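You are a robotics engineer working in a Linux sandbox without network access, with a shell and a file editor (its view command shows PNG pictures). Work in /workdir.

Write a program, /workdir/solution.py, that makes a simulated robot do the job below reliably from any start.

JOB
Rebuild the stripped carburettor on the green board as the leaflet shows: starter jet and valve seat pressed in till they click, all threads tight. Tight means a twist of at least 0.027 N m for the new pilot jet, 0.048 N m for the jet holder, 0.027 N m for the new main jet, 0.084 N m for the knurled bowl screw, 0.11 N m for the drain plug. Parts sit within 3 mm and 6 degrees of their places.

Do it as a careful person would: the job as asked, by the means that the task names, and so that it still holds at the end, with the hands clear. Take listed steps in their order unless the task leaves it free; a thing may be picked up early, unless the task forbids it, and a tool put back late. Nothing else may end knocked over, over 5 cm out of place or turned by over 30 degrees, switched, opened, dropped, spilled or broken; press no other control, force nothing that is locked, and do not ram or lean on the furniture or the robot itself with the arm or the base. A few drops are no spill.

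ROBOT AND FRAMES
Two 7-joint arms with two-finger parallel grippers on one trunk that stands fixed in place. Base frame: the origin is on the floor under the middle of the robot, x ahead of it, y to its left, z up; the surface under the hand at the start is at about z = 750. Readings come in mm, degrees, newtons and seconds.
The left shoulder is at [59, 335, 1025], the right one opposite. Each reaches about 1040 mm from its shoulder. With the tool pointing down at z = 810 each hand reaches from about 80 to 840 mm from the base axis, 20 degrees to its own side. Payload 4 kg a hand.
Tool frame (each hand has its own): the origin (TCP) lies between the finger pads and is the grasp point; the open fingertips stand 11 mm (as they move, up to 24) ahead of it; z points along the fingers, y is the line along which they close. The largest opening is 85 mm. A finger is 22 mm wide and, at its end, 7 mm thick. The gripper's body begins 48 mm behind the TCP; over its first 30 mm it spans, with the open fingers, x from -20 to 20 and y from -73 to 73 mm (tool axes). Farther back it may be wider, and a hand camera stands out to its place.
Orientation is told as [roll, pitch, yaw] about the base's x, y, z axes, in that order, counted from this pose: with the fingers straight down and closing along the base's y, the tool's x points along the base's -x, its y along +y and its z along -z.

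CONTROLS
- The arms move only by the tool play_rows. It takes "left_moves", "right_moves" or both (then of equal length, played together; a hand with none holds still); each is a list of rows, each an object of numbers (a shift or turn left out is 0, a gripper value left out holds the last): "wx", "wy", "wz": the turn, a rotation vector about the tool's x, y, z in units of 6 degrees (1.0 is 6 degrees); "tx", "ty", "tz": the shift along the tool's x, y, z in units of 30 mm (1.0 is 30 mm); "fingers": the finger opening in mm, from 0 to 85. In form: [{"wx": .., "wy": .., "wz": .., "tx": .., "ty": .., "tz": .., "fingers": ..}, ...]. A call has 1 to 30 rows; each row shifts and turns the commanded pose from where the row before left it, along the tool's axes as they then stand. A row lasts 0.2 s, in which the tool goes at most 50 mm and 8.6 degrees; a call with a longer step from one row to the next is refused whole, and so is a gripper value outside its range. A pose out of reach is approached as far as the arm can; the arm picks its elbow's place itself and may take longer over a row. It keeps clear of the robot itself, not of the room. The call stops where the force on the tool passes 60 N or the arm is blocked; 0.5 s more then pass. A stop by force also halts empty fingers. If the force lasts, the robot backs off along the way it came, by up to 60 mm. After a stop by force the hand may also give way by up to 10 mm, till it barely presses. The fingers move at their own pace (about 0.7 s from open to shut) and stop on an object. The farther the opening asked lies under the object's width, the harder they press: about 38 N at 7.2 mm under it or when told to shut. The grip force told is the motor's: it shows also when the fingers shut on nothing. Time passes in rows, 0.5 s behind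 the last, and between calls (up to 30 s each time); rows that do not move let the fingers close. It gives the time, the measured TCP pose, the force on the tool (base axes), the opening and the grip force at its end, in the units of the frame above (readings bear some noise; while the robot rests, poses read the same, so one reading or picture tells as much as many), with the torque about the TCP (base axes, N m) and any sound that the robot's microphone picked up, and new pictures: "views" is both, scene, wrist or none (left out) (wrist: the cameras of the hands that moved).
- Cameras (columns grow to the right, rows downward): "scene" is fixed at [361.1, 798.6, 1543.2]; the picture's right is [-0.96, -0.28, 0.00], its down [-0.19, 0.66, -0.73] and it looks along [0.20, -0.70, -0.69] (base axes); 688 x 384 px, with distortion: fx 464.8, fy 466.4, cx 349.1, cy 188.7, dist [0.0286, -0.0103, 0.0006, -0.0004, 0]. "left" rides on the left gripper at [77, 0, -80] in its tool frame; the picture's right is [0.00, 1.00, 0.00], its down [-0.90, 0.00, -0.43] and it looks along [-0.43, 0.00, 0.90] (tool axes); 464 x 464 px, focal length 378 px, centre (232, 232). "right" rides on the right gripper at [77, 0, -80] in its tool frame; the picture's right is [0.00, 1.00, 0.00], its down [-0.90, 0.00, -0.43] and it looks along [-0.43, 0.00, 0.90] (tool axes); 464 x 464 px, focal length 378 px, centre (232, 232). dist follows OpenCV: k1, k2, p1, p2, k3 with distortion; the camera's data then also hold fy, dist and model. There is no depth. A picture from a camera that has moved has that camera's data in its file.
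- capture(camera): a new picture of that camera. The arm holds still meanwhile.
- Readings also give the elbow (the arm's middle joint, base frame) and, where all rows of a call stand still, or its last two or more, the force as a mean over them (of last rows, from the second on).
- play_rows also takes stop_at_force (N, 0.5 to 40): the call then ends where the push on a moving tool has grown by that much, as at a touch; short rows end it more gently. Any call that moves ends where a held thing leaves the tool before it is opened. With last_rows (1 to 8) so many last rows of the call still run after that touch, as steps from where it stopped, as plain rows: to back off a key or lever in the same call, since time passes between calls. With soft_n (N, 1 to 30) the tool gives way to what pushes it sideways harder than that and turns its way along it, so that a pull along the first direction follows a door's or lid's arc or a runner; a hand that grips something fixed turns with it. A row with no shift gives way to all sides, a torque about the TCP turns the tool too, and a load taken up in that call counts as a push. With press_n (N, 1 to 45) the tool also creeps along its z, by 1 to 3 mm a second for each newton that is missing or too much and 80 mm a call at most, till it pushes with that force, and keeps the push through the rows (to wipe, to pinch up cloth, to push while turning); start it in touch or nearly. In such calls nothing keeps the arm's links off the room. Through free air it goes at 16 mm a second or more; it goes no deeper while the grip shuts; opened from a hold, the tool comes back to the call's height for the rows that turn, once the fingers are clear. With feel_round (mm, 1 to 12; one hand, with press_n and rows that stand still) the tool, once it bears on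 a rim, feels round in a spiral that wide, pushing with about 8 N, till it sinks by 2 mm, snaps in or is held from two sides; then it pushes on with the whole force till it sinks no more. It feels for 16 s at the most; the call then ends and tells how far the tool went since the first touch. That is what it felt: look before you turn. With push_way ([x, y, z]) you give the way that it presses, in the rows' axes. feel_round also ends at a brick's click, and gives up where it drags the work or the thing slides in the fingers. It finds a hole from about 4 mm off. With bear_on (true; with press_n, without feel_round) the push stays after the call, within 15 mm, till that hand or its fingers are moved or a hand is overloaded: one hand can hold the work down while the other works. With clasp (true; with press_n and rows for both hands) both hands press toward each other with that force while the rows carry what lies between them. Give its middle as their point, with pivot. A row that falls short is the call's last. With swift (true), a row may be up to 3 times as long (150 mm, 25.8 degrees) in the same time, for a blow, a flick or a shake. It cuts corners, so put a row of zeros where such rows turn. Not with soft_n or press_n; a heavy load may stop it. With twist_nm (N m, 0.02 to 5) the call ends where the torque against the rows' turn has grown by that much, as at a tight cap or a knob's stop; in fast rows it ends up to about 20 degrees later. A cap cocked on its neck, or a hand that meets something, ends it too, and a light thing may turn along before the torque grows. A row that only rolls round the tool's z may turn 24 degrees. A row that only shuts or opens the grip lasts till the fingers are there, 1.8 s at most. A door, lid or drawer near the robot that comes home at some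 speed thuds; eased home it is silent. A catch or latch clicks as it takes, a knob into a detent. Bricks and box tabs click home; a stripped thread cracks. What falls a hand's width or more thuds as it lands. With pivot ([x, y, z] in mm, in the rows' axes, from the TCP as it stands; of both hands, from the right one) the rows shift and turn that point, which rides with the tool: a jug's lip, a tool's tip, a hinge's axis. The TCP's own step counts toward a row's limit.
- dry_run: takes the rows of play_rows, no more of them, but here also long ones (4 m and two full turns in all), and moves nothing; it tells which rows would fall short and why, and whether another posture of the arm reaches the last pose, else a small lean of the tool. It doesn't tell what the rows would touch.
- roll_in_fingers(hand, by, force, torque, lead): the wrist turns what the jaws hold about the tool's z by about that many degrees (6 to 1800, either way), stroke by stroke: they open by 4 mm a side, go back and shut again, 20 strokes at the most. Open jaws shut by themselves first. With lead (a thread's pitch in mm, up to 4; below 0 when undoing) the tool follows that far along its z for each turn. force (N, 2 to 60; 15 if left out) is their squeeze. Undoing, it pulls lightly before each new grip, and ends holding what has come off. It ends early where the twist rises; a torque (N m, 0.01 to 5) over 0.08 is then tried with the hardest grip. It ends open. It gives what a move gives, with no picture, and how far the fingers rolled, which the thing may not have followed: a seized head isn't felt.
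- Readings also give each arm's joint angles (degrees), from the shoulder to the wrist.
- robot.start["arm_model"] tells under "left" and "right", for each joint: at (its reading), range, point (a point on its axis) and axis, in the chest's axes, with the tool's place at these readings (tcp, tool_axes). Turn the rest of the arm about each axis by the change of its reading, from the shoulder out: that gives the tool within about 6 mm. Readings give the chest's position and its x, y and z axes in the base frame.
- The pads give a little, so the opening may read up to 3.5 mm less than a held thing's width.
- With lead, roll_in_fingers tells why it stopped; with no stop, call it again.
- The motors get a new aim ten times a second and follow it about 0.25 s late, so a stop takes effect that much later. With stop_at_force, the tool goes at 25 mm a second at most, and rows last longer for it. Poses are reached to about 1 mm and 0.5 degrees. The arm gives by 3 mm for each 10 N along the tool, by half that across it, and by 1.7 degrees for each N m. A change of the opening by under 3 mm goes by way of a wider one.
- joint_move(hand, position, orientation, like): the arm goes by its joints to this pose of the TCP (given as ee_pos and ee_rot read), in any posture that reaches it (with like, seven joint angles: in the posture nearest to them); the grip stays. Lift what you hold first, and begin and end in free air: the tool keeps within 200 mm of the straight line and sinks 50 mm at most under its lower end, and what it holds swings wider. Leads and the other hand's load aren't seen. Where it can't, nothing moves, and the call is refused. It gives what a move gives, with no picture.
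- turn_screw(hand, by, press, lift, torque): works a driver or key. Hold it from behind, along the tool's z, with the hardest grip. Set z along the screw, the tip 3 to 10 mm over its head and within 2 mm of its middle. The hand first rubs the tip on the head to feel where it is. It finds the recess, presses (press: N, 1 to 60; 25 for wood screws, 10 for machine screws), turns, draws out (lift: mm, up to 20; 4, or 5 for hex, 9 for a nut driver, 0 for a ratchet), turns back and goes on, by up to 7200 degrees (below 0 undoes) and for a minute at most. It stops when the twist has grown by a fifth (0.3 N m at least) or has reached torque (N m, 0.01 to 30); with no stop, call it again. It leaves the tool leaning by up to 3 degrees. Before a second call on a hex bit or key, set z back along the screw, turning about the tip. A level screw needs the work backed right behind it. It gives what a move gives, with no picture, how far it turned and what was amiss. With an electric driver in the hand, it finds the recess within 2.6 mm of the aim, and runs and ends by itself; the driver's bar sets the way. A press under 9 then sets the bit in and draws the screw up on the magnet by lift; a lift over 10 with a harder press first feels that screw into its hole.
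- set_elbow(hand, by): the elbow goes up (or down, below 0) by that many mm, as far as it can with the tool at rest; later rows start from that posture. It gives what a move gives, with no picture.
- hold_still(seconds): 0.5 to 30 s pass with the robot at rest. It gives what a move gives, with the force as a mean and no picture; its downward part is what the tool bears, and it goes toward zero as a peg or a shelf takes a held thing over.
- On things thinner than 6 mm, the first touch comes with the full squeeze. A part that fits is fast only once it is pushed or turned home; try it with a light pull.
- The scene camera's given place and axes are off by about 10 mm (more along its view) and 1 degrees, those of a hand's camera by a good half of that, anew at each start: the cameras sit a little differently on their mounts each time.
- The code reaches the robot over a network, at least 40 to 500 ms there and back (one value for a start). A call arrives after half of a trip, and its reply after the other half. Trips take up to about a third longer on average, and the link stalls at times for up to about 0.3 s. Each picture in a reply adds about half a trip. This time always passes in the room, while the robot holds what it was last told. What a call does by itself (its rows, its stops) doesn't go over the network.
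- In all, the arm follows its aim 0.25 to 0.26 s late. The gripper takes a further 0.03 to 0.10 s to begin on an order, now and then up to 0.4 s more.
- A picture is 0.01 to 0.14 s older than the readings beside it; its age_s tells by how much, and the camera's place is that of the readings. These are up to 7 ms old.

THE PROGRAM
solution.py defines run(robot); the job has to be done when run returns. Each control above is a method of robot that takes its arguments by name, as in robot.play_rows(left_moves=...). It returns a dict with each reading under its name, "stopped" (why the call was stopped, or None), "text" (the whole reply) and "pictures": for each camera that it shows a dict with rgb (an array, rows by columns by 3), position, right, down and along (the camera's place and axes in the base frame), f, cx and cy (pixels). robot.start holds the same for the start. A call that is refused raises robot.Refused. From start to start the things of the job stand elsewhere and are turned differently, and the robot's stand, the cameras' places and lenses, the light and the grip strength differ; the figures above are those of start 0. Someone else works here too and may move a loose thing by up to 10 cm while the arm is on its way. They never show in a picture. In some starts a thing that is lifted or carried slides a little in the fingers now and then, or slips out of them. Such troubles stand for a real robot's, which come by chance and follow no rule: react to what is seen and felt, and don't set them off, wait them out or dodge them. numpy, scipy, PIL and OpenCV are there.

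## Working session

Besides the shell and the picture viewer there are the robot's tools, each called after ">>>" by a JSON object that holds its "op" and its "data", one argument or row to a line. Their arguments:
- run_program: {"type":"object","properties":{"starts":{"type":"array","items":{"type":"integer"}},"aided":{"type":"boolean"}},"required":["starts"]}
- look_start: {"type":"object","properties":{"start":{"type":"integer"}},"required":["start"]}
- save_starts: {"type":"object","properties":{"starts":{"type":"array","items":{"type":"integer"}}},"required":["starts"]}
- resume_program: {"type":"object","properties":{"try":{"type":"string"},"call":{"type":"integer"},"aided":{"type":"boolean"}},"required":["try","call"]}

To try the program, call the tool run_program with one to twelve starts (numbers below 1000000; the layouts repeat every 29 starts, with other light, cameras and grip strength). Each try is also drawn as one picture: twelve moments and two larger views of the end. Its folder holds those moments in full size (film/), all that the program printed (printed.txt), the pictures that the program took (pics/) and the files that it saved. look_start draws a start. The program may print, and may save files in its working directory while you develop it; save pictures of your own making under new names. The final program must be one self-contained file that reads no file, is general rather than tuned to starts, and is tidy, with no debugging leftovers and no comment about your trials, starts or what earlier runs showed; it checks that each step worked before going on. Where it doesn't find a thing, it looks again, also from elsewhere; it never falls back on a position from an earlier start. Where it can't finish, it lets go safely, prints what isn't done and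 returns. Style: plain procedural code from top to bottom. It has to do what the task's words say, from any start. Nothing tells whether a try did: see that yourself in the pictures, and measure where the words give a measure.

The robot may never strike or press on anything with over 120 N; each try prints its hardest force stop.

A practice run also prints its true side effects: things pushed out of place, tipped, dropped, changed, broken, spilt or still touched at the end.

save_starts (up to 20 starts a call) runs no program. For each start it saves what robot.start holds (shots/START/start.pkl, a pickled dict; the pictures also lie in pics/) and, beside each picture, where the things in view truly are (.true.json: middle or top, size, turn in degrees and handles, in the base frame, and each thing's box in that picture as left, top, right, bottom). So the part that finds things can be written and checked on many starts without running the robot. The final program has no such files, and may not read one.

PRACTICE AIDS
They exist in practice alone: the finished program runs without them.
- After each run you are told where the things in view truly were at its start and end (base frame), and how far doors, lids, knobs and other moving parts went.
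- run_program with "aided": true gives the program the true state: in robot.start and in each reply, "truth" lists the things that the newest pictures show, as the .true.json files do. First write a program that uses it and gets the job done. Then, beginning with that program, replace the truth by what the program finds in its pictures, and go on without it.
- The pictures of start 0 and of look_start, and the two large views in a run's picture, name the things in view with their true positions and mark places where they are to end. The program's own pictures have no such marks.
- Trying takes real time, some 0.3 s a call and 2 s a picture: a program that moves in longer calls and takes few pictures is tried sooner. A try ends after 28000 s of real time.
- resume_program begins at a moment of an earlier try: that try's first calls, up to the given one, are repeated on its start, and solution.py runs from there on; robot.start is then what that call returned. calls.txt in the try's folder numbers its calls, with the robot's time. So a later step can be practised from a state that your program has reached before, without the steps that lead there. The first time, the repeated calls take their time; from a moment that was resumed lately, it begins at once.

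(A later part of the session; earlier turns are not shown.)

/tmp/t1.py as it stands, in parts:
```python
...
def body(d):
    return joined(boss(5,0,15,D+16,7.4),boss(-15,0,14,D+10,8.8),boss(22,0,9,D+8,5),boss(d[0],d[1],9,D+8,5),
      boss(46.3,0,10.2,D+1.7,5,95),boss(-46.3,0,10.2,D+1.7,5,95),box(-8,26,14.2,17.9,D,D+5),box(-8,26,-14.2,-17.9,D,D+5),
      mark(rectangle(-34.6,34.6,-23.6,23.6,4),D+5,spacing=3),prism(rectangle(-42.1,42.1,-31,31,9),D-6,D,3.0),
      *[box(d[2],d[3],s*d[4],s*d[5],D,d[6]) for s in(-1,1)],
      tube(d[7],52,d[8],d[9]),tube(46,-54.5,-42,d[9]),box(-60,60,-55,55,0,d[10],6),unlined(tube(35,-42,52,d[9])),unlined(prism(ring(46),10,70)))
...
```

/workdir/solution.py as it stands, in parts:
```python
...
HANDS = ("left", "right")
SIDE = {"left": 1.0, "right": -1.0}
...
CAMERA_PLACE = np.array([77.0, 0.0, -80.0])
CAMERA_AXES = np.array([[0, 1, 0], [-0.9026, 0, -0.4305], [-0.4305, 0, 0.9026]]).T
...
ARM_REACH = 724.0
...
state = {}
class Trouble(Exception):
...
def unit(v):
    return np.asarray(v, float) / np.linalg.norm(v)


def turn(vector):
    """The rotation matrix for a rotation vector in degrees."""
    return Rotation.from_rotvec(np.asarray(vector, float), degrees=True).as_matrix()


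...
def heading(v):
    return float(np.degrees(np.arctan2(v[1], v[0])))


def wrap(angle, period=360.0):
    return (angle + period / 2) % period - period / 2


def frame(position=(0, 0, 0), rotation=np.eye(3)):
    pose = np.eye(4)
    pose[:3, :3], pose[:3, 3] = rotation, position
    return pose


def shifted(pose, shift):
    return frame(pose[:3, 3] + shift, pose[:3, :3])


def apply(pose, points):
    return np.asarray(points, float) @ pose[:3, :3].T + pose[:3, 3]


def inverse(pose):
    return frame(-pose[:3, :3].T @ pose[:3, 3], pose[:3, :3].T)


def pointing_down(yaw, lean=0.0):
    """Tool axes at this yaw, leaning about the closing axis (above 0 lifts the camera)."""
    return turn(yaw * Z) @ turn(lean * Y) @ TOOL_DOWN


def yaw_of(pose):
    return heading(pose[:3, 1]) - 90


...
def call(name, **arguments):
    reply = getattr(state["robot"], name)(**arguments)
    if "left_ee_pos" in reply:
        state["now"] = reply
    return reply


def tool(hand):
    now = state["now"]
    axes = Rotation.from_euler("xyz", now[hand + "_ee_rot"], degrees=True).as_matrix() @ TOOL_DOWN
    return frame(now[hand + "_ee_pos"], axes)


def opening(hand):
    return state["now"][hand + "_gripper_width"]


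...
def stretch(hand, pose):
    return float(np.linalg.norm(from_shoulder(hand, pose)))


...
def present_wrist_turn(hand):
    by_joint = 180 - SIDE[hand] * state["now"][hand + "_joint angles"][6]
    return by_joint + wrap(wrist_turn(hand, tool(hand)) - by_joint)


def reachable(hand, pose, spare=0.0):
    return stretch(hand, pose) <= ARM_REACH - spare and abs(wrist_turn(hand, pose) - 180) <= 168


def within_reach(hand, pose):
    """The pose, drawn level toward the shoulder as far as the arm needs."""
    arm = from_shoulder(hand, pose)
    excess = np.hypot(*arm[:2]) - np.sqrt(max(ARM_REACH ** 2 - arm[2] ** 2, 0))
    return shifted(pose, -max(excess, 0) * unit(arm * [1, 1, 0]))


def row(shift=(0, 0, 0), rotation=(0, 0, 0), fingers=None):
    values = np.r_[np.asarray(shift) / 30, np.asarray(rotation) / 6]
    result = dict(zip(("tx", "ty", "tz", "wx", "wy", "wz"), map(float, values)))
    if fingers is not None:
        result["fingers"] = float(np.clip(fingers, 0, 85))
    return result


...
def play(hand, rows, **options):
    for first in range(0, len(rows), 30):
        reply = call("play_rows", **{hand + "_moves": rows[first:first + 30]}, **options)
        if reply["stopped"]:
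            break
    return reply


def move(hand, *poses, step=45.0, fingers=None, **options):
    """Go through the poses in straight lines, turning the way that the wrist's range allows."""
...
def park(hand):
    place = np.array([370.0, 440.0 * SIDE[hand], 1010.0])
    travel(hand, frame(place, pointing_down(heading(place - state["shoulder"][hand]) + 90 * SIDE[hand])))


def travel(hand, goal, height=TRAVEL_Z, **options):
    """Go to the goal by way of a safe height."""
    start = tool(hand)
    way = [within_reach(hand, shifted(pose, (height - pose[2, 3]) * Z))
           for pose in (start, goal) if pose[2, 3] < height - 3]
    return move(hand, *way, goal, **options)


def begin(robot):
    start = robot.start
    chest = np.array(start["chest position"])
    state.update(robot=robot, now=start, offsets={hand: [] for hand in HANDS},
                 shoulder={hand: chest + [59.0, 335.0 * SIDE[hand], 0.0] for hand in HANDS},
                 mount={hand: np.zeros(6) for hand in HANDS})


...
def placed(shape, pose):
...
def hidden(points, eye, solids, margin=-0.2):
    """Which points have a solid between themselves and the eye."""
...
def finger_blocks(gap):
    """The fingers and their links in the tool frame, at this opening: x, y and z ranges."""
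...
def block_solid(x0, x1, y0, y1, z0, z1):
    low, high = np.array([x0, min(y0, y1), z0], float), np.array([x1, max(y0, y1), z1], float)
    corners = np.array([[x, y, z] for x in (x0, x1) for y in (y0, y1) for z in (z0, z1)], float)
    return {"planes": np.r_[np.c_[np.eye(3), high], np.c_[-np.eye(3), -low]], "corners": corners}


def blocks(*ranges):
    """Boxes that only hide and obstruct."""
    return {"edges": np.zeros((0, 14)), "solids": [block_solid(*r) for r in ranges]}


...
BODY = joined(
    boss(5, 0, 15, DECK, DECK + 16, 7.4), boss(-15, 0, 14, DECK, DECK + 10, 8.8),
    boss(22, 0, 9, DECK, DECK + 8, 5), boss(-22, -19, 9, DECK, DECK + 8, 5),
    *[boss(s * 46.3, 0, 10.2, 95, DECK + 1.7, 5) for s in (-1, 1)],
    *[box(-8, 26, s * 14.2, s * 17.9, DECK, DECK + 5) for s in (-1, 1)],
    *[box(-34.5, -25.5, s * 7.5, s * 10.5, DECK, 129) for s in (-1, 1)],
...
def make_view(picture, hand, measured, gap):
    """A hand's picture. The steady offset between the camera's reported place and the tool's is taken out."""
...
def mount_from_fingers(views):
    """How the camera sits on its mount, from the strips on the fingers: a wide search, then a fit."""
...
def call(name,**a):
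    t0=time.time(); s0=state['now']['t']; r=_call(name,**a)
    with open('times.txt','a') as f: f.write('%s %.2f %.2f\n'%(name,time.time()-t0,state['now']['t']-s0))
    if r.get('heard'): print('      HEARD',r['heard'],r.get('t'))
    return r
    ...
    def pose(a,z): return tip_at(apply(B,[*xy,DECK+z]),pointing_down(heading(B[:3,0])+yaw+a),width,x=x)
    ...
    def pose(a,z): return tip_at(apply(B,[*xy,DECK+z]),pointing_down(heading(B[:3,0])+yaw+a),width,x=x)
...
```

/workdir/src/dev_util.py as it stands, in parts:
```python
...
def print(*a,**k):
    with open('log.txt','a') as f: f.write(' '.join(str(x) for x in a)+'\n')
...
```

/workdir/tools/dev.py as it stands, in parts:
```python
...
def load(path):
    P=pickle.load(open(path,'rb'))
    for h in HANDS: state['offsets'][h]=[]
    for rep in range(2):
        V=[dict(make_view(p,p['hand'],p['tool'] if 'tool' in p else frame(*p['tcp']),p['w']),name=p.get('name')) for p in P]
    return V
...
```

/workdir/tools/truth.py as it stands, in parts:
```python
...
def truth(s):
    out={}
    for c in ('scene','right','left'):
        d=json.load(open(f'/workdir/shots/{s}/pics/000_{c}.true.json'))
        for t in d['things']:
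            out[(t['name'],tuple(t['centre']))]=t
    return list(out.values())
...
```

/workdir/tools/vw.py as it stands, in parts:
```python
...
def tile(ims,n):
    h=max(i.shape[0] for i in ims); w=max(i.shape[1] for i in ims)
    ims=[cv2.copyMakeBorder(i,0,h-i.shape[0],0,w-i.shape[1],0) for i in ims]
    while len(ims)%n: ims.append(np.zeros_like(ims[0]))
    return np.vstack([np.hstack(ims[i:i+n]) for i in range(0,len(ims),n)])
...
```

View /workdir/start0/pics/000_scene.png

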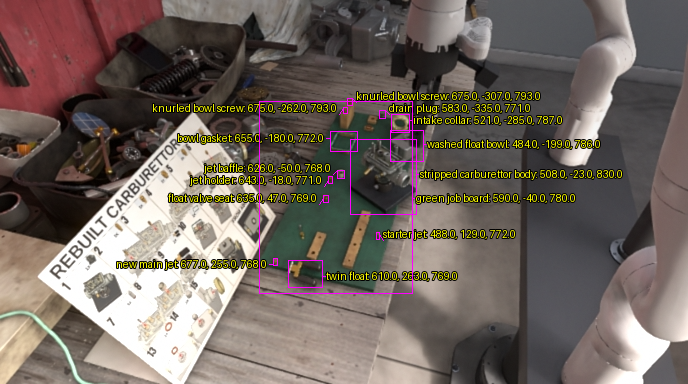

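```bash
cd /workdir && cat tools/truth.py tools/vw.py; ls shots/0 shots/0/pics; cat shots/0/pics/*scene*.true.json | head -c 3500; ls runs runs/007_start9
```

```text
import json,glob
def truth(s):
    out={}
    for c in ('scene','right','left'):
        d=json.load(open(f'/workdir/shots/{s}/pics/000_{c}.true.json'))
        for t in d['things']:
            out[(t['name'],tuple(t['centre']))]=t
    return list(out.values())
if __name__=='__main__':
    import collections
    by=collections.defaultdict(list)
    for s in range(29):
        try: T=truth(s)
        except: continue
        for t in T: by[t['name']].append((s,t))
    for n,l in by.items():
        print(n,l[0][1]['size'],[k for k in l[0][1] if k not in('name','centre','size','yaw','tilt','foot_top_z','box')])
        print('  ',' | '.join(f"{s}:{int(t['centre'][0])},{int(t['centre'][1])},{int(t['centre'][2])} y{int(t['yaw'])} t{t['tilt']}" for s,t in l))
import numpy as np, cv2, pickle
from scipy.spatial.transform import Rotation as Rot
np.set_printoptions(suppress=True,precision=2,linewidth=200)
def cam(p,x):
    R=np.stack([p['right'],p['down'],p['along']],1); u,s,v=np.linalg.svd(R); R=u@v
    return dict(R=R@Rot.from_rotvec(np.radians(x[3:6])).as_matrix(),t=np.array(p['position'])+R@x[:3],rgb=p['rgb'],f=p['f'])
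def proj(c,P):
    Q=(np.asarray(P,float)-c['t'])@c['R']; return 231.5+c['f']*Q[...,:2]/Q[...,2:]
def rayof(c,uv):
    uv=np.asarray(uv,float); return np.concatenate([(uv-231.5)/c['f'],np.ones(uv.shape[:-1]+(1,))],-1)@c['R'].T
def onz(c,uv,z):
    d=rayof(c,uv); return c['t']+d*((z-c['t'][2])/d[...,2:])
def tri(cs,uvs):
    A=np.zeros((3,3));b=np.zeros(3)
    for c,uv in zip(cs,uvs):
        d=rayof(c,uv); d/=np.linalg.norm(d); M=np.eye(3)-np.outer(d,d); A+=M; b+=M@c['t']
    return np.linalg.solve(A,b)
def plane(c,o,ex,ey,xr,yr,s,grid=10):
    xs=np.arange(xr[0],xr[1],1/s); ys=np.arange(yr[1],yr[0],-1/s)
    P=np.array(o)+xs[None,:,None]*np.array(ex)+ys[:,None,None]*np.array(ey)
    uv=proj(c,P).astype(np.float32)
    im=cv2.remap(c['rgb'][...,::-1].copy(),uv[...,0],uv[...,1],cv2.INTER_CUBIC)
    if grid:
        ov=im.copy()
        for x in range(int(np.ceil(xr[0]/grid))*grid,int(xr[1]),grid):
            u=int(round((x-xr[0])*s)); cv2.line(ov,(u,0),(u,im.shape[0]),(0,255,255),1); cv2.putText(im,str(x),(u+2,12),0,.4,(0,0,255))
        for y in range(int(np.ceil(yr[0]/grid))*grid,int(yr[1]),grid):
            v=int(round((yr[1]-y)*s)); cv2.line(ov,(0,v),(im.shape[1],v),(0,255,255),1); cv2.putText(im,str(y),(2,v-2),0,.4,(0,0,255))
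        im=cv2.addWeighted(im,.75,ov,.25,0)
    return im
def tile(ims,n):
    h=max(i.shape[0] for i in ims); w=max(i.shape[1] for i in ims)
    ims=[cv2.copyMakeBorder(i,0,h-i.shape[0],0,w-i.shape[1],0) for i in ims]
    while len(ims)%n: ims.append(np.zeros_like(ims[0]))
    return np.vstack([np.hstack(ims[i:i+n]) for i in range(0,len(ims),n)])
def Rz(a): return Rot.from_euler('z',a,degrees=True).as_matrix()
from scipy.optimize import least_squares
from scipy.ndimage import map_coordinates
def prep(c):
    if 'img' not in c: c['img']=cv2.GaussianBlur(np.sqrt(c['rgb'].astype(np.float32)/255),(0,0),0.6)
    return c['img']
def samp(img,uv):
    sh=uv.shape[:-1]; u=uv.reshape(-1,uv.shape[-2],2).astype(np.float32)
    return cv2.remap(img,u[...,0],u[...,1],cv2.INTER_CUBIC,borderMode=cv2.BORDER_REPLICATE).reshape(sh+(-1,))
def edges(c,P,T,reach):
    uv=proj(c,P); t=proj(c,P+0.05*T)-uv; t/=np.linalg.norm(t,axis=1,keepdims=True)+1e-12; n=np.c_[t[:,1],-t[:,0]]
    s=np.arange(-reach-1,reach+1.01,0.25)
    prof=samp(prep(c),uv[:,None]+s[None,:,None]*n[:,None])
    g=np.linalg.norm(prof[:,4:]-prof[:,:-4],axis=2); s=s[2:-2]
    pk=(g[:,1:-1]>=g[:,:-2])&(g[:,1:-1]>g[:,2:])
    sc=np.where(pk,g[:,1:-1]*np.exp(-.5*(s[1:-1]/reach)**2),0); k=sc.argmax(1)+1; i=np.arange(len(k))
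    a,b,d=g[i,k-1],g[i,k],g[i,k+1]; off=s[k]+0.25*0.5*(a-d)/np.minimum(a-2*b+d,-1e-9)
    ok=(sc.max(1)>0.02)&(uv>3).all(1)&(uv<460).all(1)
    return uv+np.where(ok,off,0)[:,None]*n,n,np.where(ok,np.minimum(b/0.1,1),0)
def circ(x,y,z,r,n=36):
    a=np.arange(n)*2*np.pi/n
    return np.c_[x+r*np.cos(a),y+r*np.sin(a),np.full(n,z)],np.c_[-np.sin(a),np.cos(a),0*a]
def seg(a,b,n=10):
    a=np.array(a,float);b=np.array(b,float); s=(np.arange(n)[:,None]+.5)/n
    return a+s*(b-a),np.tile((b-a)/np.linalg.norm(b-a),(n,1))
def cat(l): return np.vstack([a for a,b in l]),np.vstack([b for a,b in l])
def fit(C,model,x,reaches=(4,3,2,1.5,1.5)):
    x=np.array(x,float)
    for reach in reaches:
        E=[edges(c,*model(x,c),reach) for c in C]
        def res(y): return np.concatenate([((proj(c,model(y,c)[0])-q)*n).sum(1)*w for c,(q,n,w) in zip(C,E)])
        r=least_squares(res,x,loss='cauchy',f_scale=reach/4); x=r.x
    w=np.concatenate([e[2] for e in E])
    return x,np.median(abs(r.fun[w>.5]))
shots/0:
pics
start.pkl

shots/0/pics:
000_left.json
000_left.png
000_left.true.json
000_right.json
000_right.png
000_right.true.json
000_scene.json
000_scene.png
000_scene.true.json
{"time_s": 0.0, "things": [{"name": "stripped carburettor body", "centre": [508.0, -23.0, 830.0], "size": [128.0, 110.0, 136.0], "yaw": 150.0, "tilt": 0, "foot_top_z": [762.0, 898.0], "box": [350, 139, 416, 214]}, {"name": "twin float", "centre": [610.0, 263.0, 769.0], "size": [62.0, 45.0, 24.0], "yaw": 177.0, "tilt": 22, "foot_top_z": [750.0, 788.0], "box": [288, 260, 322, 287]}, {"name": "jet baffle", "centre": [626.0, -50.0, 768.0], "size": [17.0, 17.0, 13.0], "yaw": -175.0, "tilt": 0, "foot_top_z": [762.0, 775.0], "box": [337, 170, 344, 178]}, {"name": "bowl gasket", "centre": [655.0, -180.0, 772.0], "size":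 [81.0, 59.0, 2.0], "yaw": -90.0, "tilt": 0, "foot_top_z": [771.0, 773.0], "box": [330, 131, 357, 151]}, {"name": "washed float bowl", "centre": [484.0, -199.0, 786.0], "size": [102.0, 58.0, 47.0], "yaw": 60.0, "tilt": 0, "foot_top_z": [762.0, 809.0], "box": [390, 130, 423, 161]}, {"name": "copper washer", "centre": [605.0, -262.0, 772.0], "size": [17.0, 17.0, 2.0], "yaw": -90.0, "tilt": 0, "foot_top_z": [771.0, 773.0]}, {"name": "intake collar", "centre": [521.0, -285.0, 787.0], "size": [50.0, 50.0, 14.0], "yaw": 180.0, "tilt": 90, "foot_top_z": [761.0, 813.0], "box": [391, 114, 409, 132]}, {"name": "new pilot jet", "centre": [648.0, 173.0, 769.0], "size": [7.0, 7.0, 15.0], "yaw": 62.0, "tilt": 0, "foot_top_z": [762.0, 777.0]}, {"name": "starter jet", "centre": [488.0, 129.0, 772.0], "size": [6.0, 6.0, 21.0], "yaw": 110.0, "tilt": 0, "foot_top_z": [762.0, 783.0], "box": [376, 232, 379, 239]}, {"name": "float valve seat", "centre": [635.0, 47.0, 769.0], "size": [11.0, 11.0, 14.0], "yaw": 62.0, "tilt": 0, "foot_top_z": [762.0, 776.0], "box": [323, 195, 328, 202]}, {"name": "jet holder", "centre": [643.0, -18.0, 771.0], "size": [12.0, 10.0, 19.0], "yaw": -62.0, "tilt": 0, "foot_top_z": [762.0, 781.0], "box": [328, 176, 332, 183]}, {"name": "new main jet", "centre": [677.0, 255.0, 768.0], "size": [9.0, 8.0, 12.0], "yaw": 114.0, "tilt": 0, "foot_top_z": [762.0, 774.0], "box": [273, 258, 277, 265]}, {"name": "drain plug", "centre": [583.0, -335.0, 771.0], "size": [17.0, 17.0, 18.0], "yaw": -56.0, "tilt": 0, "foot_top_z": [762.0, 780.0], "box": [379, 110, 385, 118]}, {"name": "knurled bowl screw", "centre": [675.0, -262.0, 793.0], "size": [13.0, 13.0, 59.0], "yaw": -90.0, "tilt": 0, "foot_top_z": [764.0, 823.0], "box": [343, 107, 347, 113]}, {"name": "knurled bowl screw", "centre":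 [675.0, -307.0, 793.0], "size": [13.0, 13.0, 59.0], "yaw": -90.0, "tilt": 0, "foot_top_z": [764.0, 823.0], "box": [347, 98, 352, 105]}, {"name": "green job board", "centre": [590.0, -40.0, 780.0], "size": [600.0, 250.0, 60.0], "yaw": -90.0, "tilt": 0, "foot_top_z": [750.0, 810.0], "box": [259, 101, 412, 293]}]}runs:
002_start1
004_start0
005_start0
006_start0
007_start14
007_start21
007_start24
007_start9
008_start0
009_start0
010_start0
011_start0
012_start0
013_start0
014_start0
015_start0
016_start0
017_start0
018_start0
020_start116
020_start145
020_start174
020_start29
020_start58
020_start87
021_start116
021_start145
021_start174
021_start29
021_start58

runs/007_start9:
calls.txt
film
film.png
pics
pics.pkl
printed.txt
solution.py
```

```bash
cd /workdir && cat > /tmp/a.py <<'E'
exec(open('/workdir/tools/dev.py').read())
for s in (9,21):
    P=pickle.load(open(f'runs/007_start{s}/pics.pkl','rb'))
    cv2.imwrite(f'v/s{s}.png',cv2.resize(tile([p['rgb'][...,::-1] for p in P],4),None,fx=.85,fy=.85,interpolation=cv2.INTER_AREA))
E
python3 /tmp/a.py; cat runs/007_start9/printed.txt; cat runs/007_start9/calls.txt | tail -5
```

```text
board [ 509.01235915 -339.17561583  762.        ] [763.47524018 259.48853067 762.        ]
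off left 55 0 3.4885277953994396 None [20.6, 45.2, -24.6, 62.6, 17.6, 75.5, 137.3] 635.6410393923502
off left 55 1 3.3308391794611634 None [28.1, 63.3, 9.3, 20.3, -8.4, 96.7, -25.1] 724.0
off right -290 1 3.7143915762682393 None [-11.4, 51.1, -30.0, 51.4, 23.2, 82.0, -11.6] 662.081137420985
real 48.41586971282959
30 35.2 s capture
31 36.5 s play_rows
32 36.5 s capture
33 37.9 s play_rows
34 37.9 s capture
```

View /workdir/v/s9.png

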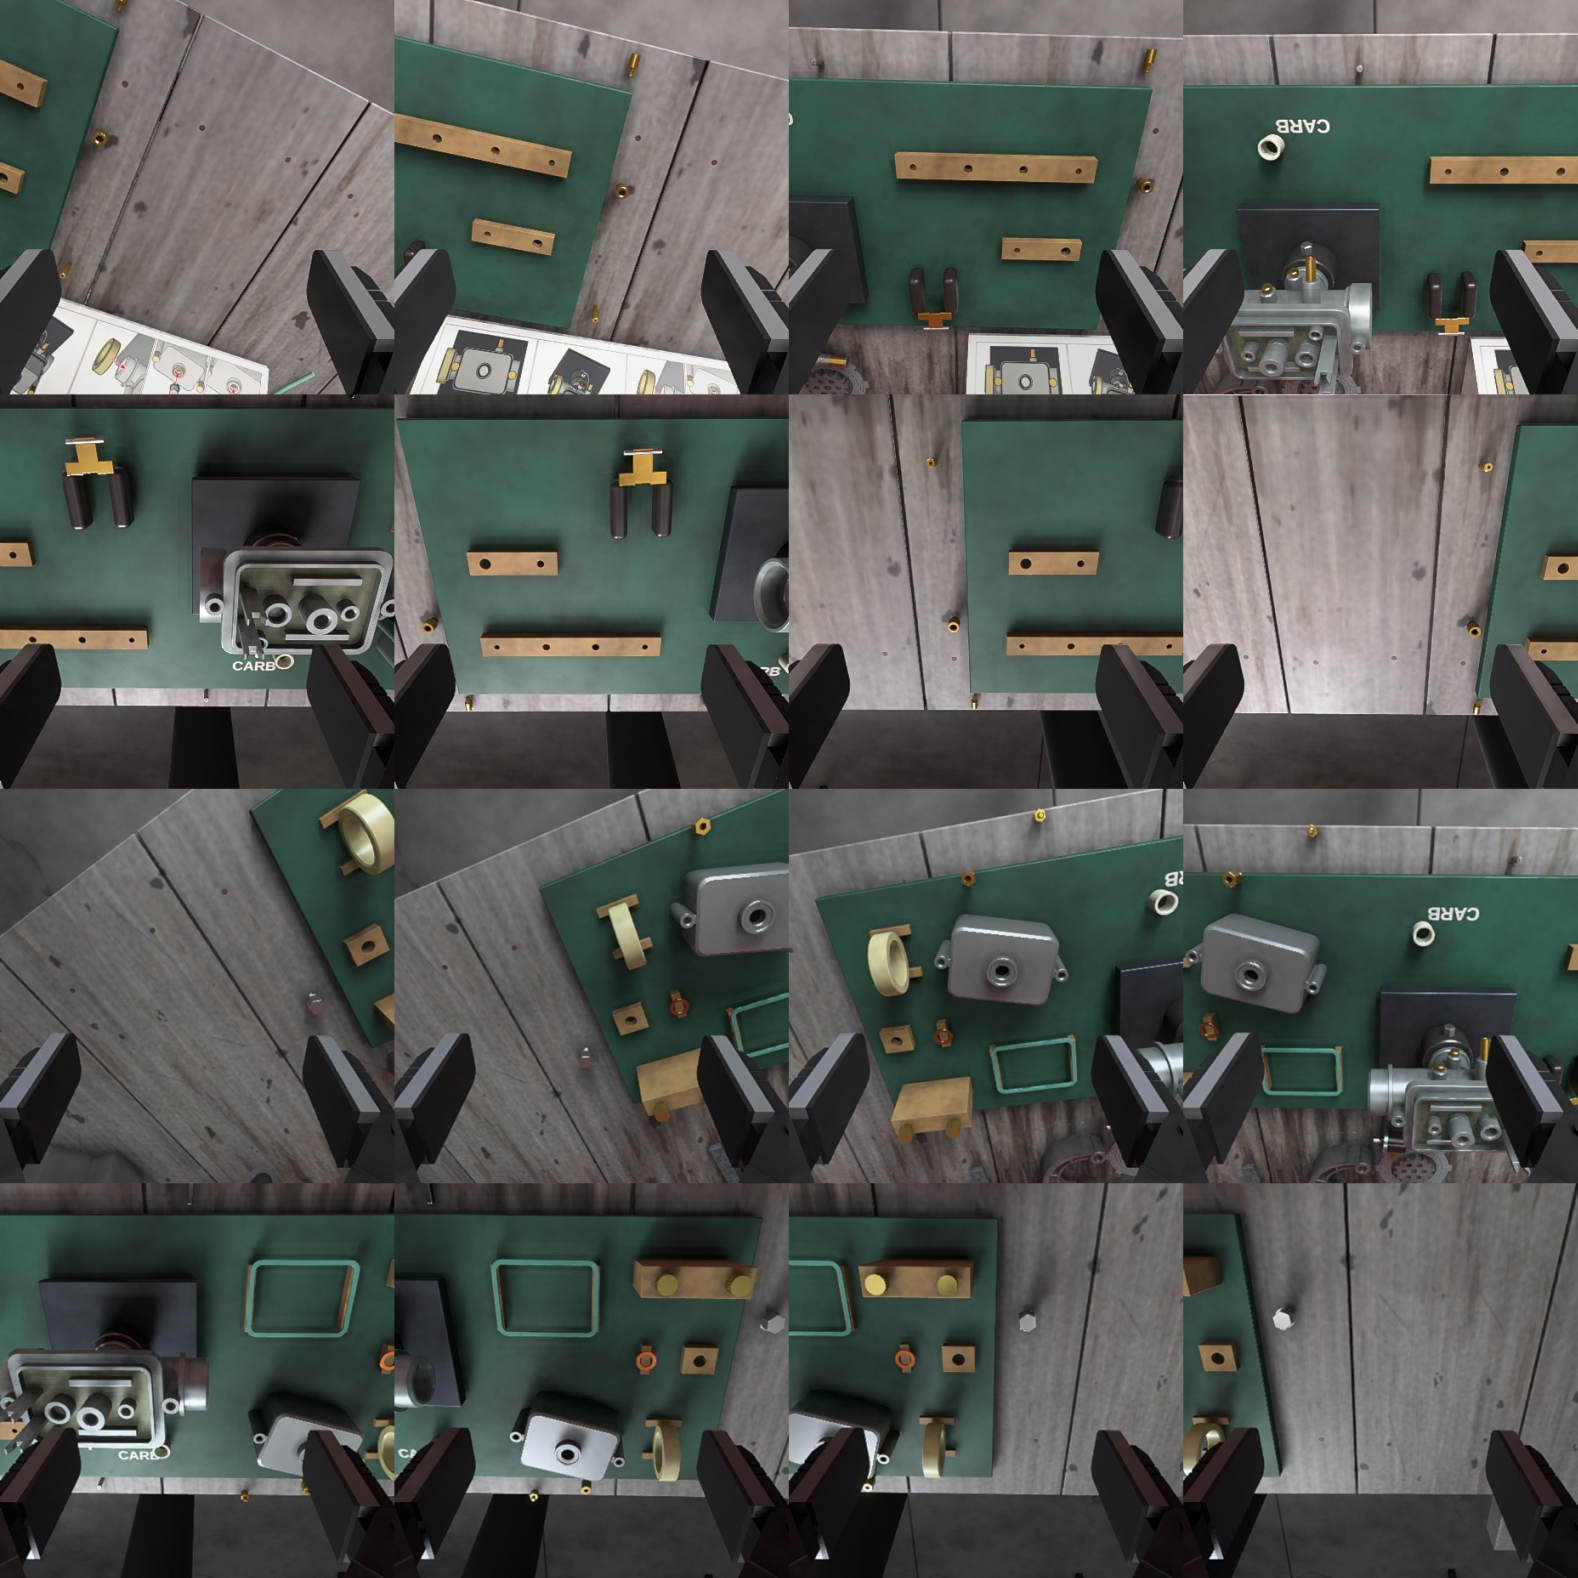

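```bash
cd /workdir && cat > /tmp/a.py <<'E'
exec(open('/workdir/tools/dev.py').read())
short={'stripped carburettor body':'BODY','twin float':'flo','jet baffle':'baf','washed float bowl':'bowl','new pilot jet':'pil','starter jet':'sta','float valve seat':'seat','jet holder':'hol','new main jet':'main','drain plug':'plug','float needle':'nee'}
for s in range(29):
    T=truth(s); b=[t for t in T if 'board' in t['name']][0]; c=np.array(b['centre']); R=turn((b['yaw']+90)*Z)
    out=[]
    seen=set()
    for n,k in short.items():
        for t in T:
            if t['name']==n and k not in seen:
                seen.add(k)
                p=R.T@(np.array(t['centre'])-c)
                out.append(f"{k} {p[0]:.0f},{p[1]:.0f}"+(f" y{t['yaw']:.0f}" if k in('BODY',) else '')+(f" T{t['tilt']}" if t['tilt'] else ''))
    print(s,int(c[0]),int(c[1]),int(b['yaw']+90),'|','; '.join(out))
print({t['name'] for s in range(29) for t in truth(s)})
E
python3 /tmp/a.py
```

```text
0 590 -40 0 | BODY -82,17 y150; flo 20,303 T22; baf 36,-10; bowl -106,-159; pil 58,213; sta -102,169; seat 45,87; hol 53,22; main 87,295; plug -7,-295Traceback (most recent call last):
  File "/tmp/a.py", line 4, in <module>
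    T=truth(s); b=[t for t in T if 'board' in t['name']][0]; c=np.array(b['centre']); R=turn((b['yaw']+90)*Z)
                  ~~~~~~~~~~~~~~~~~~~~~~~~~~~~~~~~~~~~~~^^^
IndexError: list index out of range
```

```bash
cd /workdir && cat runs/021_start58/printed.txt | tail -30; ls runs/021_start58; nproc; free -g
```

```text
calls.txt
film
film.png
log.txt
pics
pics.pkl
printed.txt
solution.py
times.txt
2
               total        used        free      shared  buff/cache   available
Mem:               3           0           3           0           0           3
Swap:              0           0           0
```

```bash
cd /workdir && ls runs | tail -8; ./lg 021_start174; ./lg 020_start174 | tail -22; df -h . | tail -1; du -sh runs
```

```text
020_start29
020_start58
020_start87
021_start116
021_start145
021_start174
021_start29
021_start58
mount [ 0.42  2.22 -0.71  0.55 -0.07 -0.07] 0.95
body [-0.16 -0.91 -0.04] -0.1 0.65
intake collar [ 520.75 -285.5   786.64] Y-96.2 T90.1 0.67
shut tip [ 0.54 -5.87  2.91] T115.4 Y-269.3 w 49.8 g 35.3 F [-0.5   0.37  0.4 ] t 36.7 
up tip [ 0.48 38.76  2.97] T114.9 Y-269.1 w 49.8 g 35.8 F [ 1.   0.7 -0.9] t 37.9 
held [-0.2   0.15 14.37] [0.9  0.   0.43] was [-0.11  0.45 14.5 ] 0.65
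stretch 594.7676920212735 302.197461255034
before tip [81.61  0.32 70.38] T24.9 Y-179.8 w 49.8 g 35.2 F [ 0.4 -0.6 -0.6] t 51.3 
      foot [ 78.62   0.16 -26.84]
0 [76.12  0.23 76.65] [ 0.1   0.08 -0.21] None
1 [72.88 -0.15 75.85] [ 0.23 -0.14  0.02] None
2 [70.34 -0.35 76.25] [0.01 0.63 0.63] None
3 [66.61 -0.29 76.35] [1.52 1.08 0.98] None
4 [66.17 -0.33 76.55] [4.94 1.69 0.9 ] None
5 [65.86 -0.36 76.45] [9.07 2.66 0.6 ] None
6 [65.33 -0.21 76.96] [12.21  3.5   1.14] None
7 [63.56  0.28 78.36] [14.43  5.17  3.48] None
collar [62.59 -0.17 75.86] [ 1.   -0.01 -0.05] 0.5806992985436513 [-1.87  1.01 -0.05]
capture n=11 real=15 sim=0; play_rows n=31 real=89 sim=72; 
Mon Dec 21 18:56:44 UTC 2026
/workdir/runs/020_start174 1797877684.707773
mount [ 0.44  2.25 -0.71  0.57 -0.07 -0.06] 0.95
body [-0.1  -1.02  0.08] 0.1 0.65
shut tip [-0.21  0.41 91.27] T0.2 Y-0.2 w 62.0 g 35.6 F [-0.23 -0.38  1.4 ] t 27.8 
up tip [-0.52  0.35 91.37] T0.2 Y-0.3 w 62.0 g 35.4 F [ -1.5    1.88 -10.11] t 30.6 
moved tip [-0.23  3.59 93.56] T0.6 Y-0.6 w 62.0 g 36.3 F [  5.2   2.6 -16.4] t 34.4 
touch tip [-15.29 -49.44  93.29] T0.3 Y-240.7 w 62.0 g 35.8 F [ 4.7  0.7 -6.3] t 36.8 
      foot [ -15.08  -49.39 -101.18]
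body [-0.63 -0.25 -0.09] -0.1 0.27
intake collar [ 514.5  -282.71  786.93] Y-175.6 T92.9 0.18
tool z [ 0.02 -0.42 -0.91] axis [-0.04  1.    0.05]
shut tip [ 0.46 -4.77  3.21] T117.8 Y-269.7 w 49.8 g 35.7 F [-0.76  0.21  1.06] t 63.5 
up tip [-0.54 37.33  0.22] T117.8 Y-270.0 w 49.8 g 35.6 F [-0.1 -0.8  0.3] t 64.5 
held [-0.19  0.93 15.54] [ 0.85 -0.02  0.53] was [-0.61  0.45 15.34] 0.19
before tip [81.    0.39 71.54] T24.8 Y-179.8 w 49.8 g 35.8 F [-0.6 -0.2  0.9] t 71.9 
      foot [ 78.52  -0.53 -26.72]
pushed tip [74.2   0.43 70.39] T25.1 Y-180.0 w 49.8 g 35.4 F [-0.1 -0.9 -0.6] t 74.6 | stop: FORCE
      foot [ 71.69  -0.47 -27.89]
collar [60.84  1.14 74.85] [ 1.   -0.04 -0.03] 0.4101162763179423 [0.1  0.25 0.03]
end 1797877804.6154034
capture n=14 real=17 sim=0; hold_still n=1 real=4 sim=2; play_rows n=38 real=98 sim=85; 
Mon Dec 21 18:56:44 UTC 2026
/dev/vda        252G  2.1G   80G   3% /
546M	runs
```

```bash
cd /workdir && cat > /tmp/a.py <<'E'
exec(open('/workdir/tools/dev.py').read())
short={'stripped carburettor body':'BODY','twin float':'flo','jet baffle':'baf','washed float bowl':'bowl','new pilot jet':'pil','starter jet':'sta','float valve seat':'seat','jet holder':'hol','new main jet':'main','drain plug':'plug','float needle':'nee'}
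for s in range(29):
    T=truth(s); b=[t for t in T if 'gasket' in t['name']][0]; R=turn((b['yaw']+90)*Z); c=np.array(b['centre'])-R@[65,-140,0]
    out=[]
    seen=set()
    for n,k in short.items():
        for t in T:
            if t['name']==n and k not in seen and (k=='BODY' or t['tilt']):
                seen.add(k)
                p=R.T@(np.array(t['centre'])-c)
                out.append(f"{k} {p[0]:.0f},{p[1]:.0f}"+(f" y{t['yaw']:.0f} ({t['centre'][0]:.0f},{t['centre'][1]:.0f})" if k in('BODY',) else '')+(f" T{t['tilt']} z{t['foot_top_z'][0]:.0f}" if t['tilt'] else ''))
    print(s,int(c[0]),int(c[1]),int(b['yaw']+90),'|','; '.join(out))
print({t['name'] for s in range(29) for t in truth(s)})
E
python3 /tmp/a.py
```

```text
0 590 -40 0 | BODY -82,17 y150 (508,-23); flo 20,303 T22 z750
1 590 -40 0 | BODY 25,-4 y-90 (615,-44); bowl -107,-331 T13 z750
2 640 -90 0 | BODY 46,78 y120 (686,-12); flo 52,322 T23 z742; bowl -34,-332 T9 z748
3 640 10 0 | BODY 25,-4 y-90 (665,6)
4 640 10 0 | BODY 67,23 y-12 (707,33)
5 590 110 0 | BODY 61,77 y98 (651,187); flo -128,293 T22 z750
6 640 10 0 | BODY -59,10 y-121 (581,20); bowl -82,-327 T10 z748
7 590 60 0 | BODY 87,2 y-87 (677,62)
8 640 -40 0 | BODY 25,-4 y-90 (665,-44)
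9 640 -40 0 | BODY 25,-4 y-90 (665,-44); pil -143,296 T90 z749; main -156,-113 T180 z750
10 640 60 0 | BODY 25,-4 y-90 (665,56)
11 640 10 0 | BODY 25,-4 y-90 (665,6)
12 590 10 0 | BODY 25,-4 y-90 (615,6)
13 640 -40 0 | BODY 67,15 y116 (707,-25); pil 34,314 T90 z749
14 540 -40 0 | BODY 51,-18 y2 (591,-58); flo 2,304 T22 z750; nee -129,31 T21 z749
15 690 -90 0 | BODY 25,-4 y-90 (715,-94)
16 540 10 0 | BODY -58,-107 y-161 (482,-97); flo 76,322 T17 z750; bowl -79,-336 T8 z750
17 679 94 -1 | BODY -67,15 y-27 (613,110)
18 577 53 0 | BODY -48,14 y-151 (529,67); hol 82,346 T90 z748
19 640 60 0 | BODY -50,12 y-159 (590,72); pil -54,309 T90 z749
20 640 -40 0 | BODY -73,8 y-71 (567,-32); bowl -65,-331 T11 z749
21 640 -90 0 | BODY 3,-3 y-7 (643,-93); bowl -68,-329 T14 z750; seat -145,203 T90 z748
22 640 110 0 | BODY 79,10 y-94 (719,120)
23 590 -40 0 | BODY 59,14 y107 (649,-26); flo -103,316 T14 z750; bowl -39,-320 T16 z750
24 540 10 0 | BODY 35,25 y95 (575,35); seat -146,90 T90 z749
25 640 60 0 | BODY -51,13 y-46 (589,73)
26 640 60 0 | BODY 35,16 y26 (675,76); flo -35,315 T17 z750
27 540 60 0 | BODY -5,33 y-176 (535,93)
28 632 7 -2 | BODY -29,25 y-89 (605,33); seat 57,321 T90 z748
{'stripped carburettor body', 'float needle', 'twin float', 'float valve seat', 'knurled bowl screw', 'washed float bowl', 'drain plug', 'intake collar', 'new main jet', 'starter jet', 'bowl gasket', 'jet baffle', 'green job board', 'jet holder', 'copper washer', 'new pilot jet'}
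```

```bash
cd /workdir && python3 - <<'E'
import re
s=open('src/10_base.py').read()
old=s[s.index('def within_reach(hand, pose):'):s.index('def row(')]
new='''def leaned(hand, pose, point=None):
    """The pose, leaned outward about the point (or the TCP) as far as the arm needs to reach it."""
    point = pose[:3, 3] if point is None else point
    axis = unit(np.cross(point - state["shoulder"][hand], Z))
    for lean in range(46):
        result = turned(pose, lean * axis, point)
        if stretch(hand, result) <= ARM_REACH - 2:
            break
    return result


'''
s=s.replace(old,new)
s=s.replace('''def apply(pose, points):''','''def turned(pose, vector, point):
    """The pose after a turn about this point."""
    rotation = turn(vector)
    return frame(point + rotation @ (pose[:3, 3] - point), rotation @ pose[:3, :3])


def apply(pose, points):''')
s=s.replace("way = [within_reach(hand, shifted(pose, (height - pose[2, 3]) * Z))","way = [leaned(hand, shifted(pose, (height - pose[2, 3]) * Z))")
s=s.replace("np.array([370.0, 440.0 * SIDE[hand], 1010.0])","np.array([340.0, 500.0 * SIDE[hand], 1010.0])")
open('src/10_base.py','w').write(s)
E
cat > src/40_world.py <<'E'


# ---------------------------------------------------------------- room for the gripper

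def gripper_blocks(gap):
    """The whole hand in the tool frame: fingers, body, wrist, camera and its housing."""
    return finger_blocks(gap) + [(-20, 20, -73, 73, -78, -48), (-46, 46, -46, 46, -300, -78),
                                 (60, 100, -20, 20, -112, -70), (0, 78, -46, 46, -190, -150)]


def separation(solid, others):
    """How far a convex solid stands from the nearest of the others, at the least; below 0 they overlap."""
    def beyond(a, b):
        return ((b["corners"] @ a["planes"][:, :3].T).min(0) - a["planes"][:, 3]).max()

    return min((max(beyond(solid, other), beyond(other, solid)) for other in others), default=np.inf)


def clearance(pose, gap, solids):
    """How far the hand stands from the nearest of the solids, at the least."""
    corners = np.array([block_solid(*block)["corners"] for block in gripper_blocks(gap)])
    low, high, placed_corners = corners.min(1), corners.max(1), apply(pose, corners)
    to_tool, least = inverse(pose), np.inf
    for solid in solids:
        local = apply(to_tool, solid["corners"])
        apart = np.maximum(local.min(0) - high, low - local.max(0)).max(1)
        if apart.min() < least:
            planes = solid["planes"]
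            apart = np.maximum(apart, ((placed_corners @ planes[:, :3].T).min(1) - planes[:, 3]).max(1))
            least = min(least, apart.min())
    return float(least)


def aimed(hand, point, yaw, distance, lean=0.0):
    """The tool pose from which the hand's camera looks at the point."""
    axes = pointing_down(yaw, lean)
    return leaned(hand, frame(point - axes @ (CAMERA_PLACE + distance * CAMERA_AXES[:, 2]), axes), point)
E
cat > src/dev_collect.py <<'E'
import os, json
START=int(os.getcwd().split('start')[-1]) if 'start' in os.getcwd() else 0
def print(*a,**k):
    with open('log.txt','a') as f: f.write(' '.join(str(x) for x in a)+'\n')
import pickle, time
np.set_printoptions(suppress=True, precision=2, linewidth=200)
PICS=[]; TRUTH={}
def note(r):
    t=r.get('truth')
    if t:
        for x in (t['things'] if isinstance(t,dict) else t):
            TRUTH[x['name']+(str(round(x['centre'][1],-1)) if 'screw' in x['name'] else '')]=x
def snap(hand,name=''):
    r=call('capture',camera=hand); p=r['pictures'][hand]; note(r)
    v=make_view(p,hand,tool(hand),opening(hand))
    q={k:p[k] for k in('position','right','down','along','f','cx','cy')}
    PICS.append(dict(q,png=cv2.imencode('.png',p['rgb'])[1],tool=tool(hand),hand=hand,w=opening(hand),name=name))
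    return v
def save(): pickle.dump(dict(pics=PICS,truth=TRUTH,mount=state['mount'],start=state['robot'].start),open('data.pkl','wb'))
def board_rough(robot):
    pts=[]
    for name,p in robot.start['pictures'].items():
        if name=='scene': continue
        rgb=p['rgb'].astype(float)+4
        m=(rgb[...,1]>1.25*rgb[...,0])&(rgb[...,1]>1.05*rgb[...,2])
        m=ndimage.binary_opening(m,iterations=3)
        v,u=np.nonzero(m)
        d=p['along']+np.outer((u-231.5)/p['f'],p['right'])+np.outer((v-231.5)/p['f'],p['down'])
        q=p['position']+d*((762-p['position'][2])/d[:,2:])
        pts.append(q[(q[:,0]<900)&(abs(q[:,1])<600)])
    q=np.vstack(pts); lo,hi=np.percentile(q,[.2,99.8],axis=0)
    print('board',lo,hi)
    return (lo+hi)/2
def run(robot):
    begin(robot); note(robot.start)
    b=board_rough(robot)
    park('right')
    for hand in HANDS:
        ys=np.array((400,285,170,55))*SIDE[hand]
        for far in (0,1):
            for y in (ys[::-1] if far else ys):
                pt=np.array([b[0]+(-30 if far else 0),b[1]+y,762])
                az=heading(pt-state['shoulder'][hand])
                yaw=180 if far else SIDE[hand]*max(0,SIDE[hand]*az+22)
                goal=aimed(hand,pt,yaw,300)
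                r=move(hand,goal,fingers=85)
                e=np.linalg.norm(tool(hand)[:3,3]-goal[:3,3])
                if e>4 or r['stopped']: print('off',hand,y,far,e,r['stopped'],r[hand+'_joint angles'],stretch(hand,goal))
                v=snap(hand,'survey')
                if not far and y==ys[2]:
                    play(hand,[row(fingers=20)]); v2=snap(hand,'cal')
                    state['mount'][hand],m=mount_from_fingers([v,v2]); print('mount',hand,state['mount'][hand],round(m,2))
        park(hand)
    save()
    T=dict(TRUTH); body=T['stripped carburettor body']; yaw=body['yaw']
    B=frame([*body['centre'][:2],762],turn(yaw*Z))@frame((3.5,0,0))
    solids=placed(BODY,B)['solids']+placed(blocks((-200,200,-500,500,-50,0),(70,100,-285,-205,0,62),(-95,-44,-255,-235,0,52),(150,400,-600,600,0,60),(190,400,150,600,0,300)),frame([*b[:2],762]))['solids']
    t=T.get('washed float bowl')
    if t: solids+=placed(blocks((-52,52,-30,30,-30,28)),frame(t['centre'],turn(t['yaw']*Z)))['solids']
    for hand in HANDS:
        todo=[(n,t) for n,t in T.items() if 'board' not in n and n[:5] not in('knurl','bowl ','coppe','intak') and (t['centre'][1]>0)==(hand=='left') and 'body' not in n]
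        for n,t in sorted(todo,key=lambda q:q[1]['centre'][1]*SIDE[hand]):
            p=np.array(t['centre'],float)+np.r_[np.random.uniform(-3,3,2),0]; big='bowl' in n or 'twin' in n
            others=solids[:-1] if 'bowl' in n else solids
            az=heading(p-state['shoulder'][hand]); found=None
            for d in((200,250) if big else (165,200,250)):
                ok=[]
                for u in range(30,331,20):
                    g=aimed(hand,p,az+u,d)
                    if reachable(hand,g) and clearance(g,85,solids)>8 and not hidden((p+np.array([[0,0,0],[0,0,-4]])),apply(g,CAMERA_PLACE),[s for s in others if s['corners'][:,2].max()>790],3).any(): ok.append((u,g))
                u0=present_wrist_turn(hand)
                pairs=[(abs(a[0]-u0)*.3+abs(abs(a[0]-c[0])-90),a[1],c[1]) for a in ok for c in ok if abs(a[0]-c[0])>=40]
                if pairs: found=min(pairs,key=lambda q:q[0]); break
            if not found: print('no view',n); continue
            for k,g in enumerate(found[1:]):
                mid=[frame(tool(hand)[:3,3]+s*(g[:3,3]-tool(hand)[:3,3]),turn(s*wrap(yaw_of(g)-yaw_of(tool(hand)))*Z)@tool(hand)[:3,:3]) for s in(.25,.5,.75)]
                direct=k and all(clearance(m,85,solids)>8 for m in mid)
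                r=(move if direct else travel)(hand,g,fingers=85)
                if r['stopped']: print('stopped',n,r['stopped'])
                snap(hand,n)
        park(hand)
    save(); print('end',state['now']['t'],sorted(TRUTH))
E
cat > mk <<'E'
#!/bin/sh
cd /workdir && cat src/[0-9]*.py $(for f in "$@"; do echo src/$f.py; done) > solution.py && python3 -c "import solution"
E
./mk dev_collect
```

```text
(no output)
```

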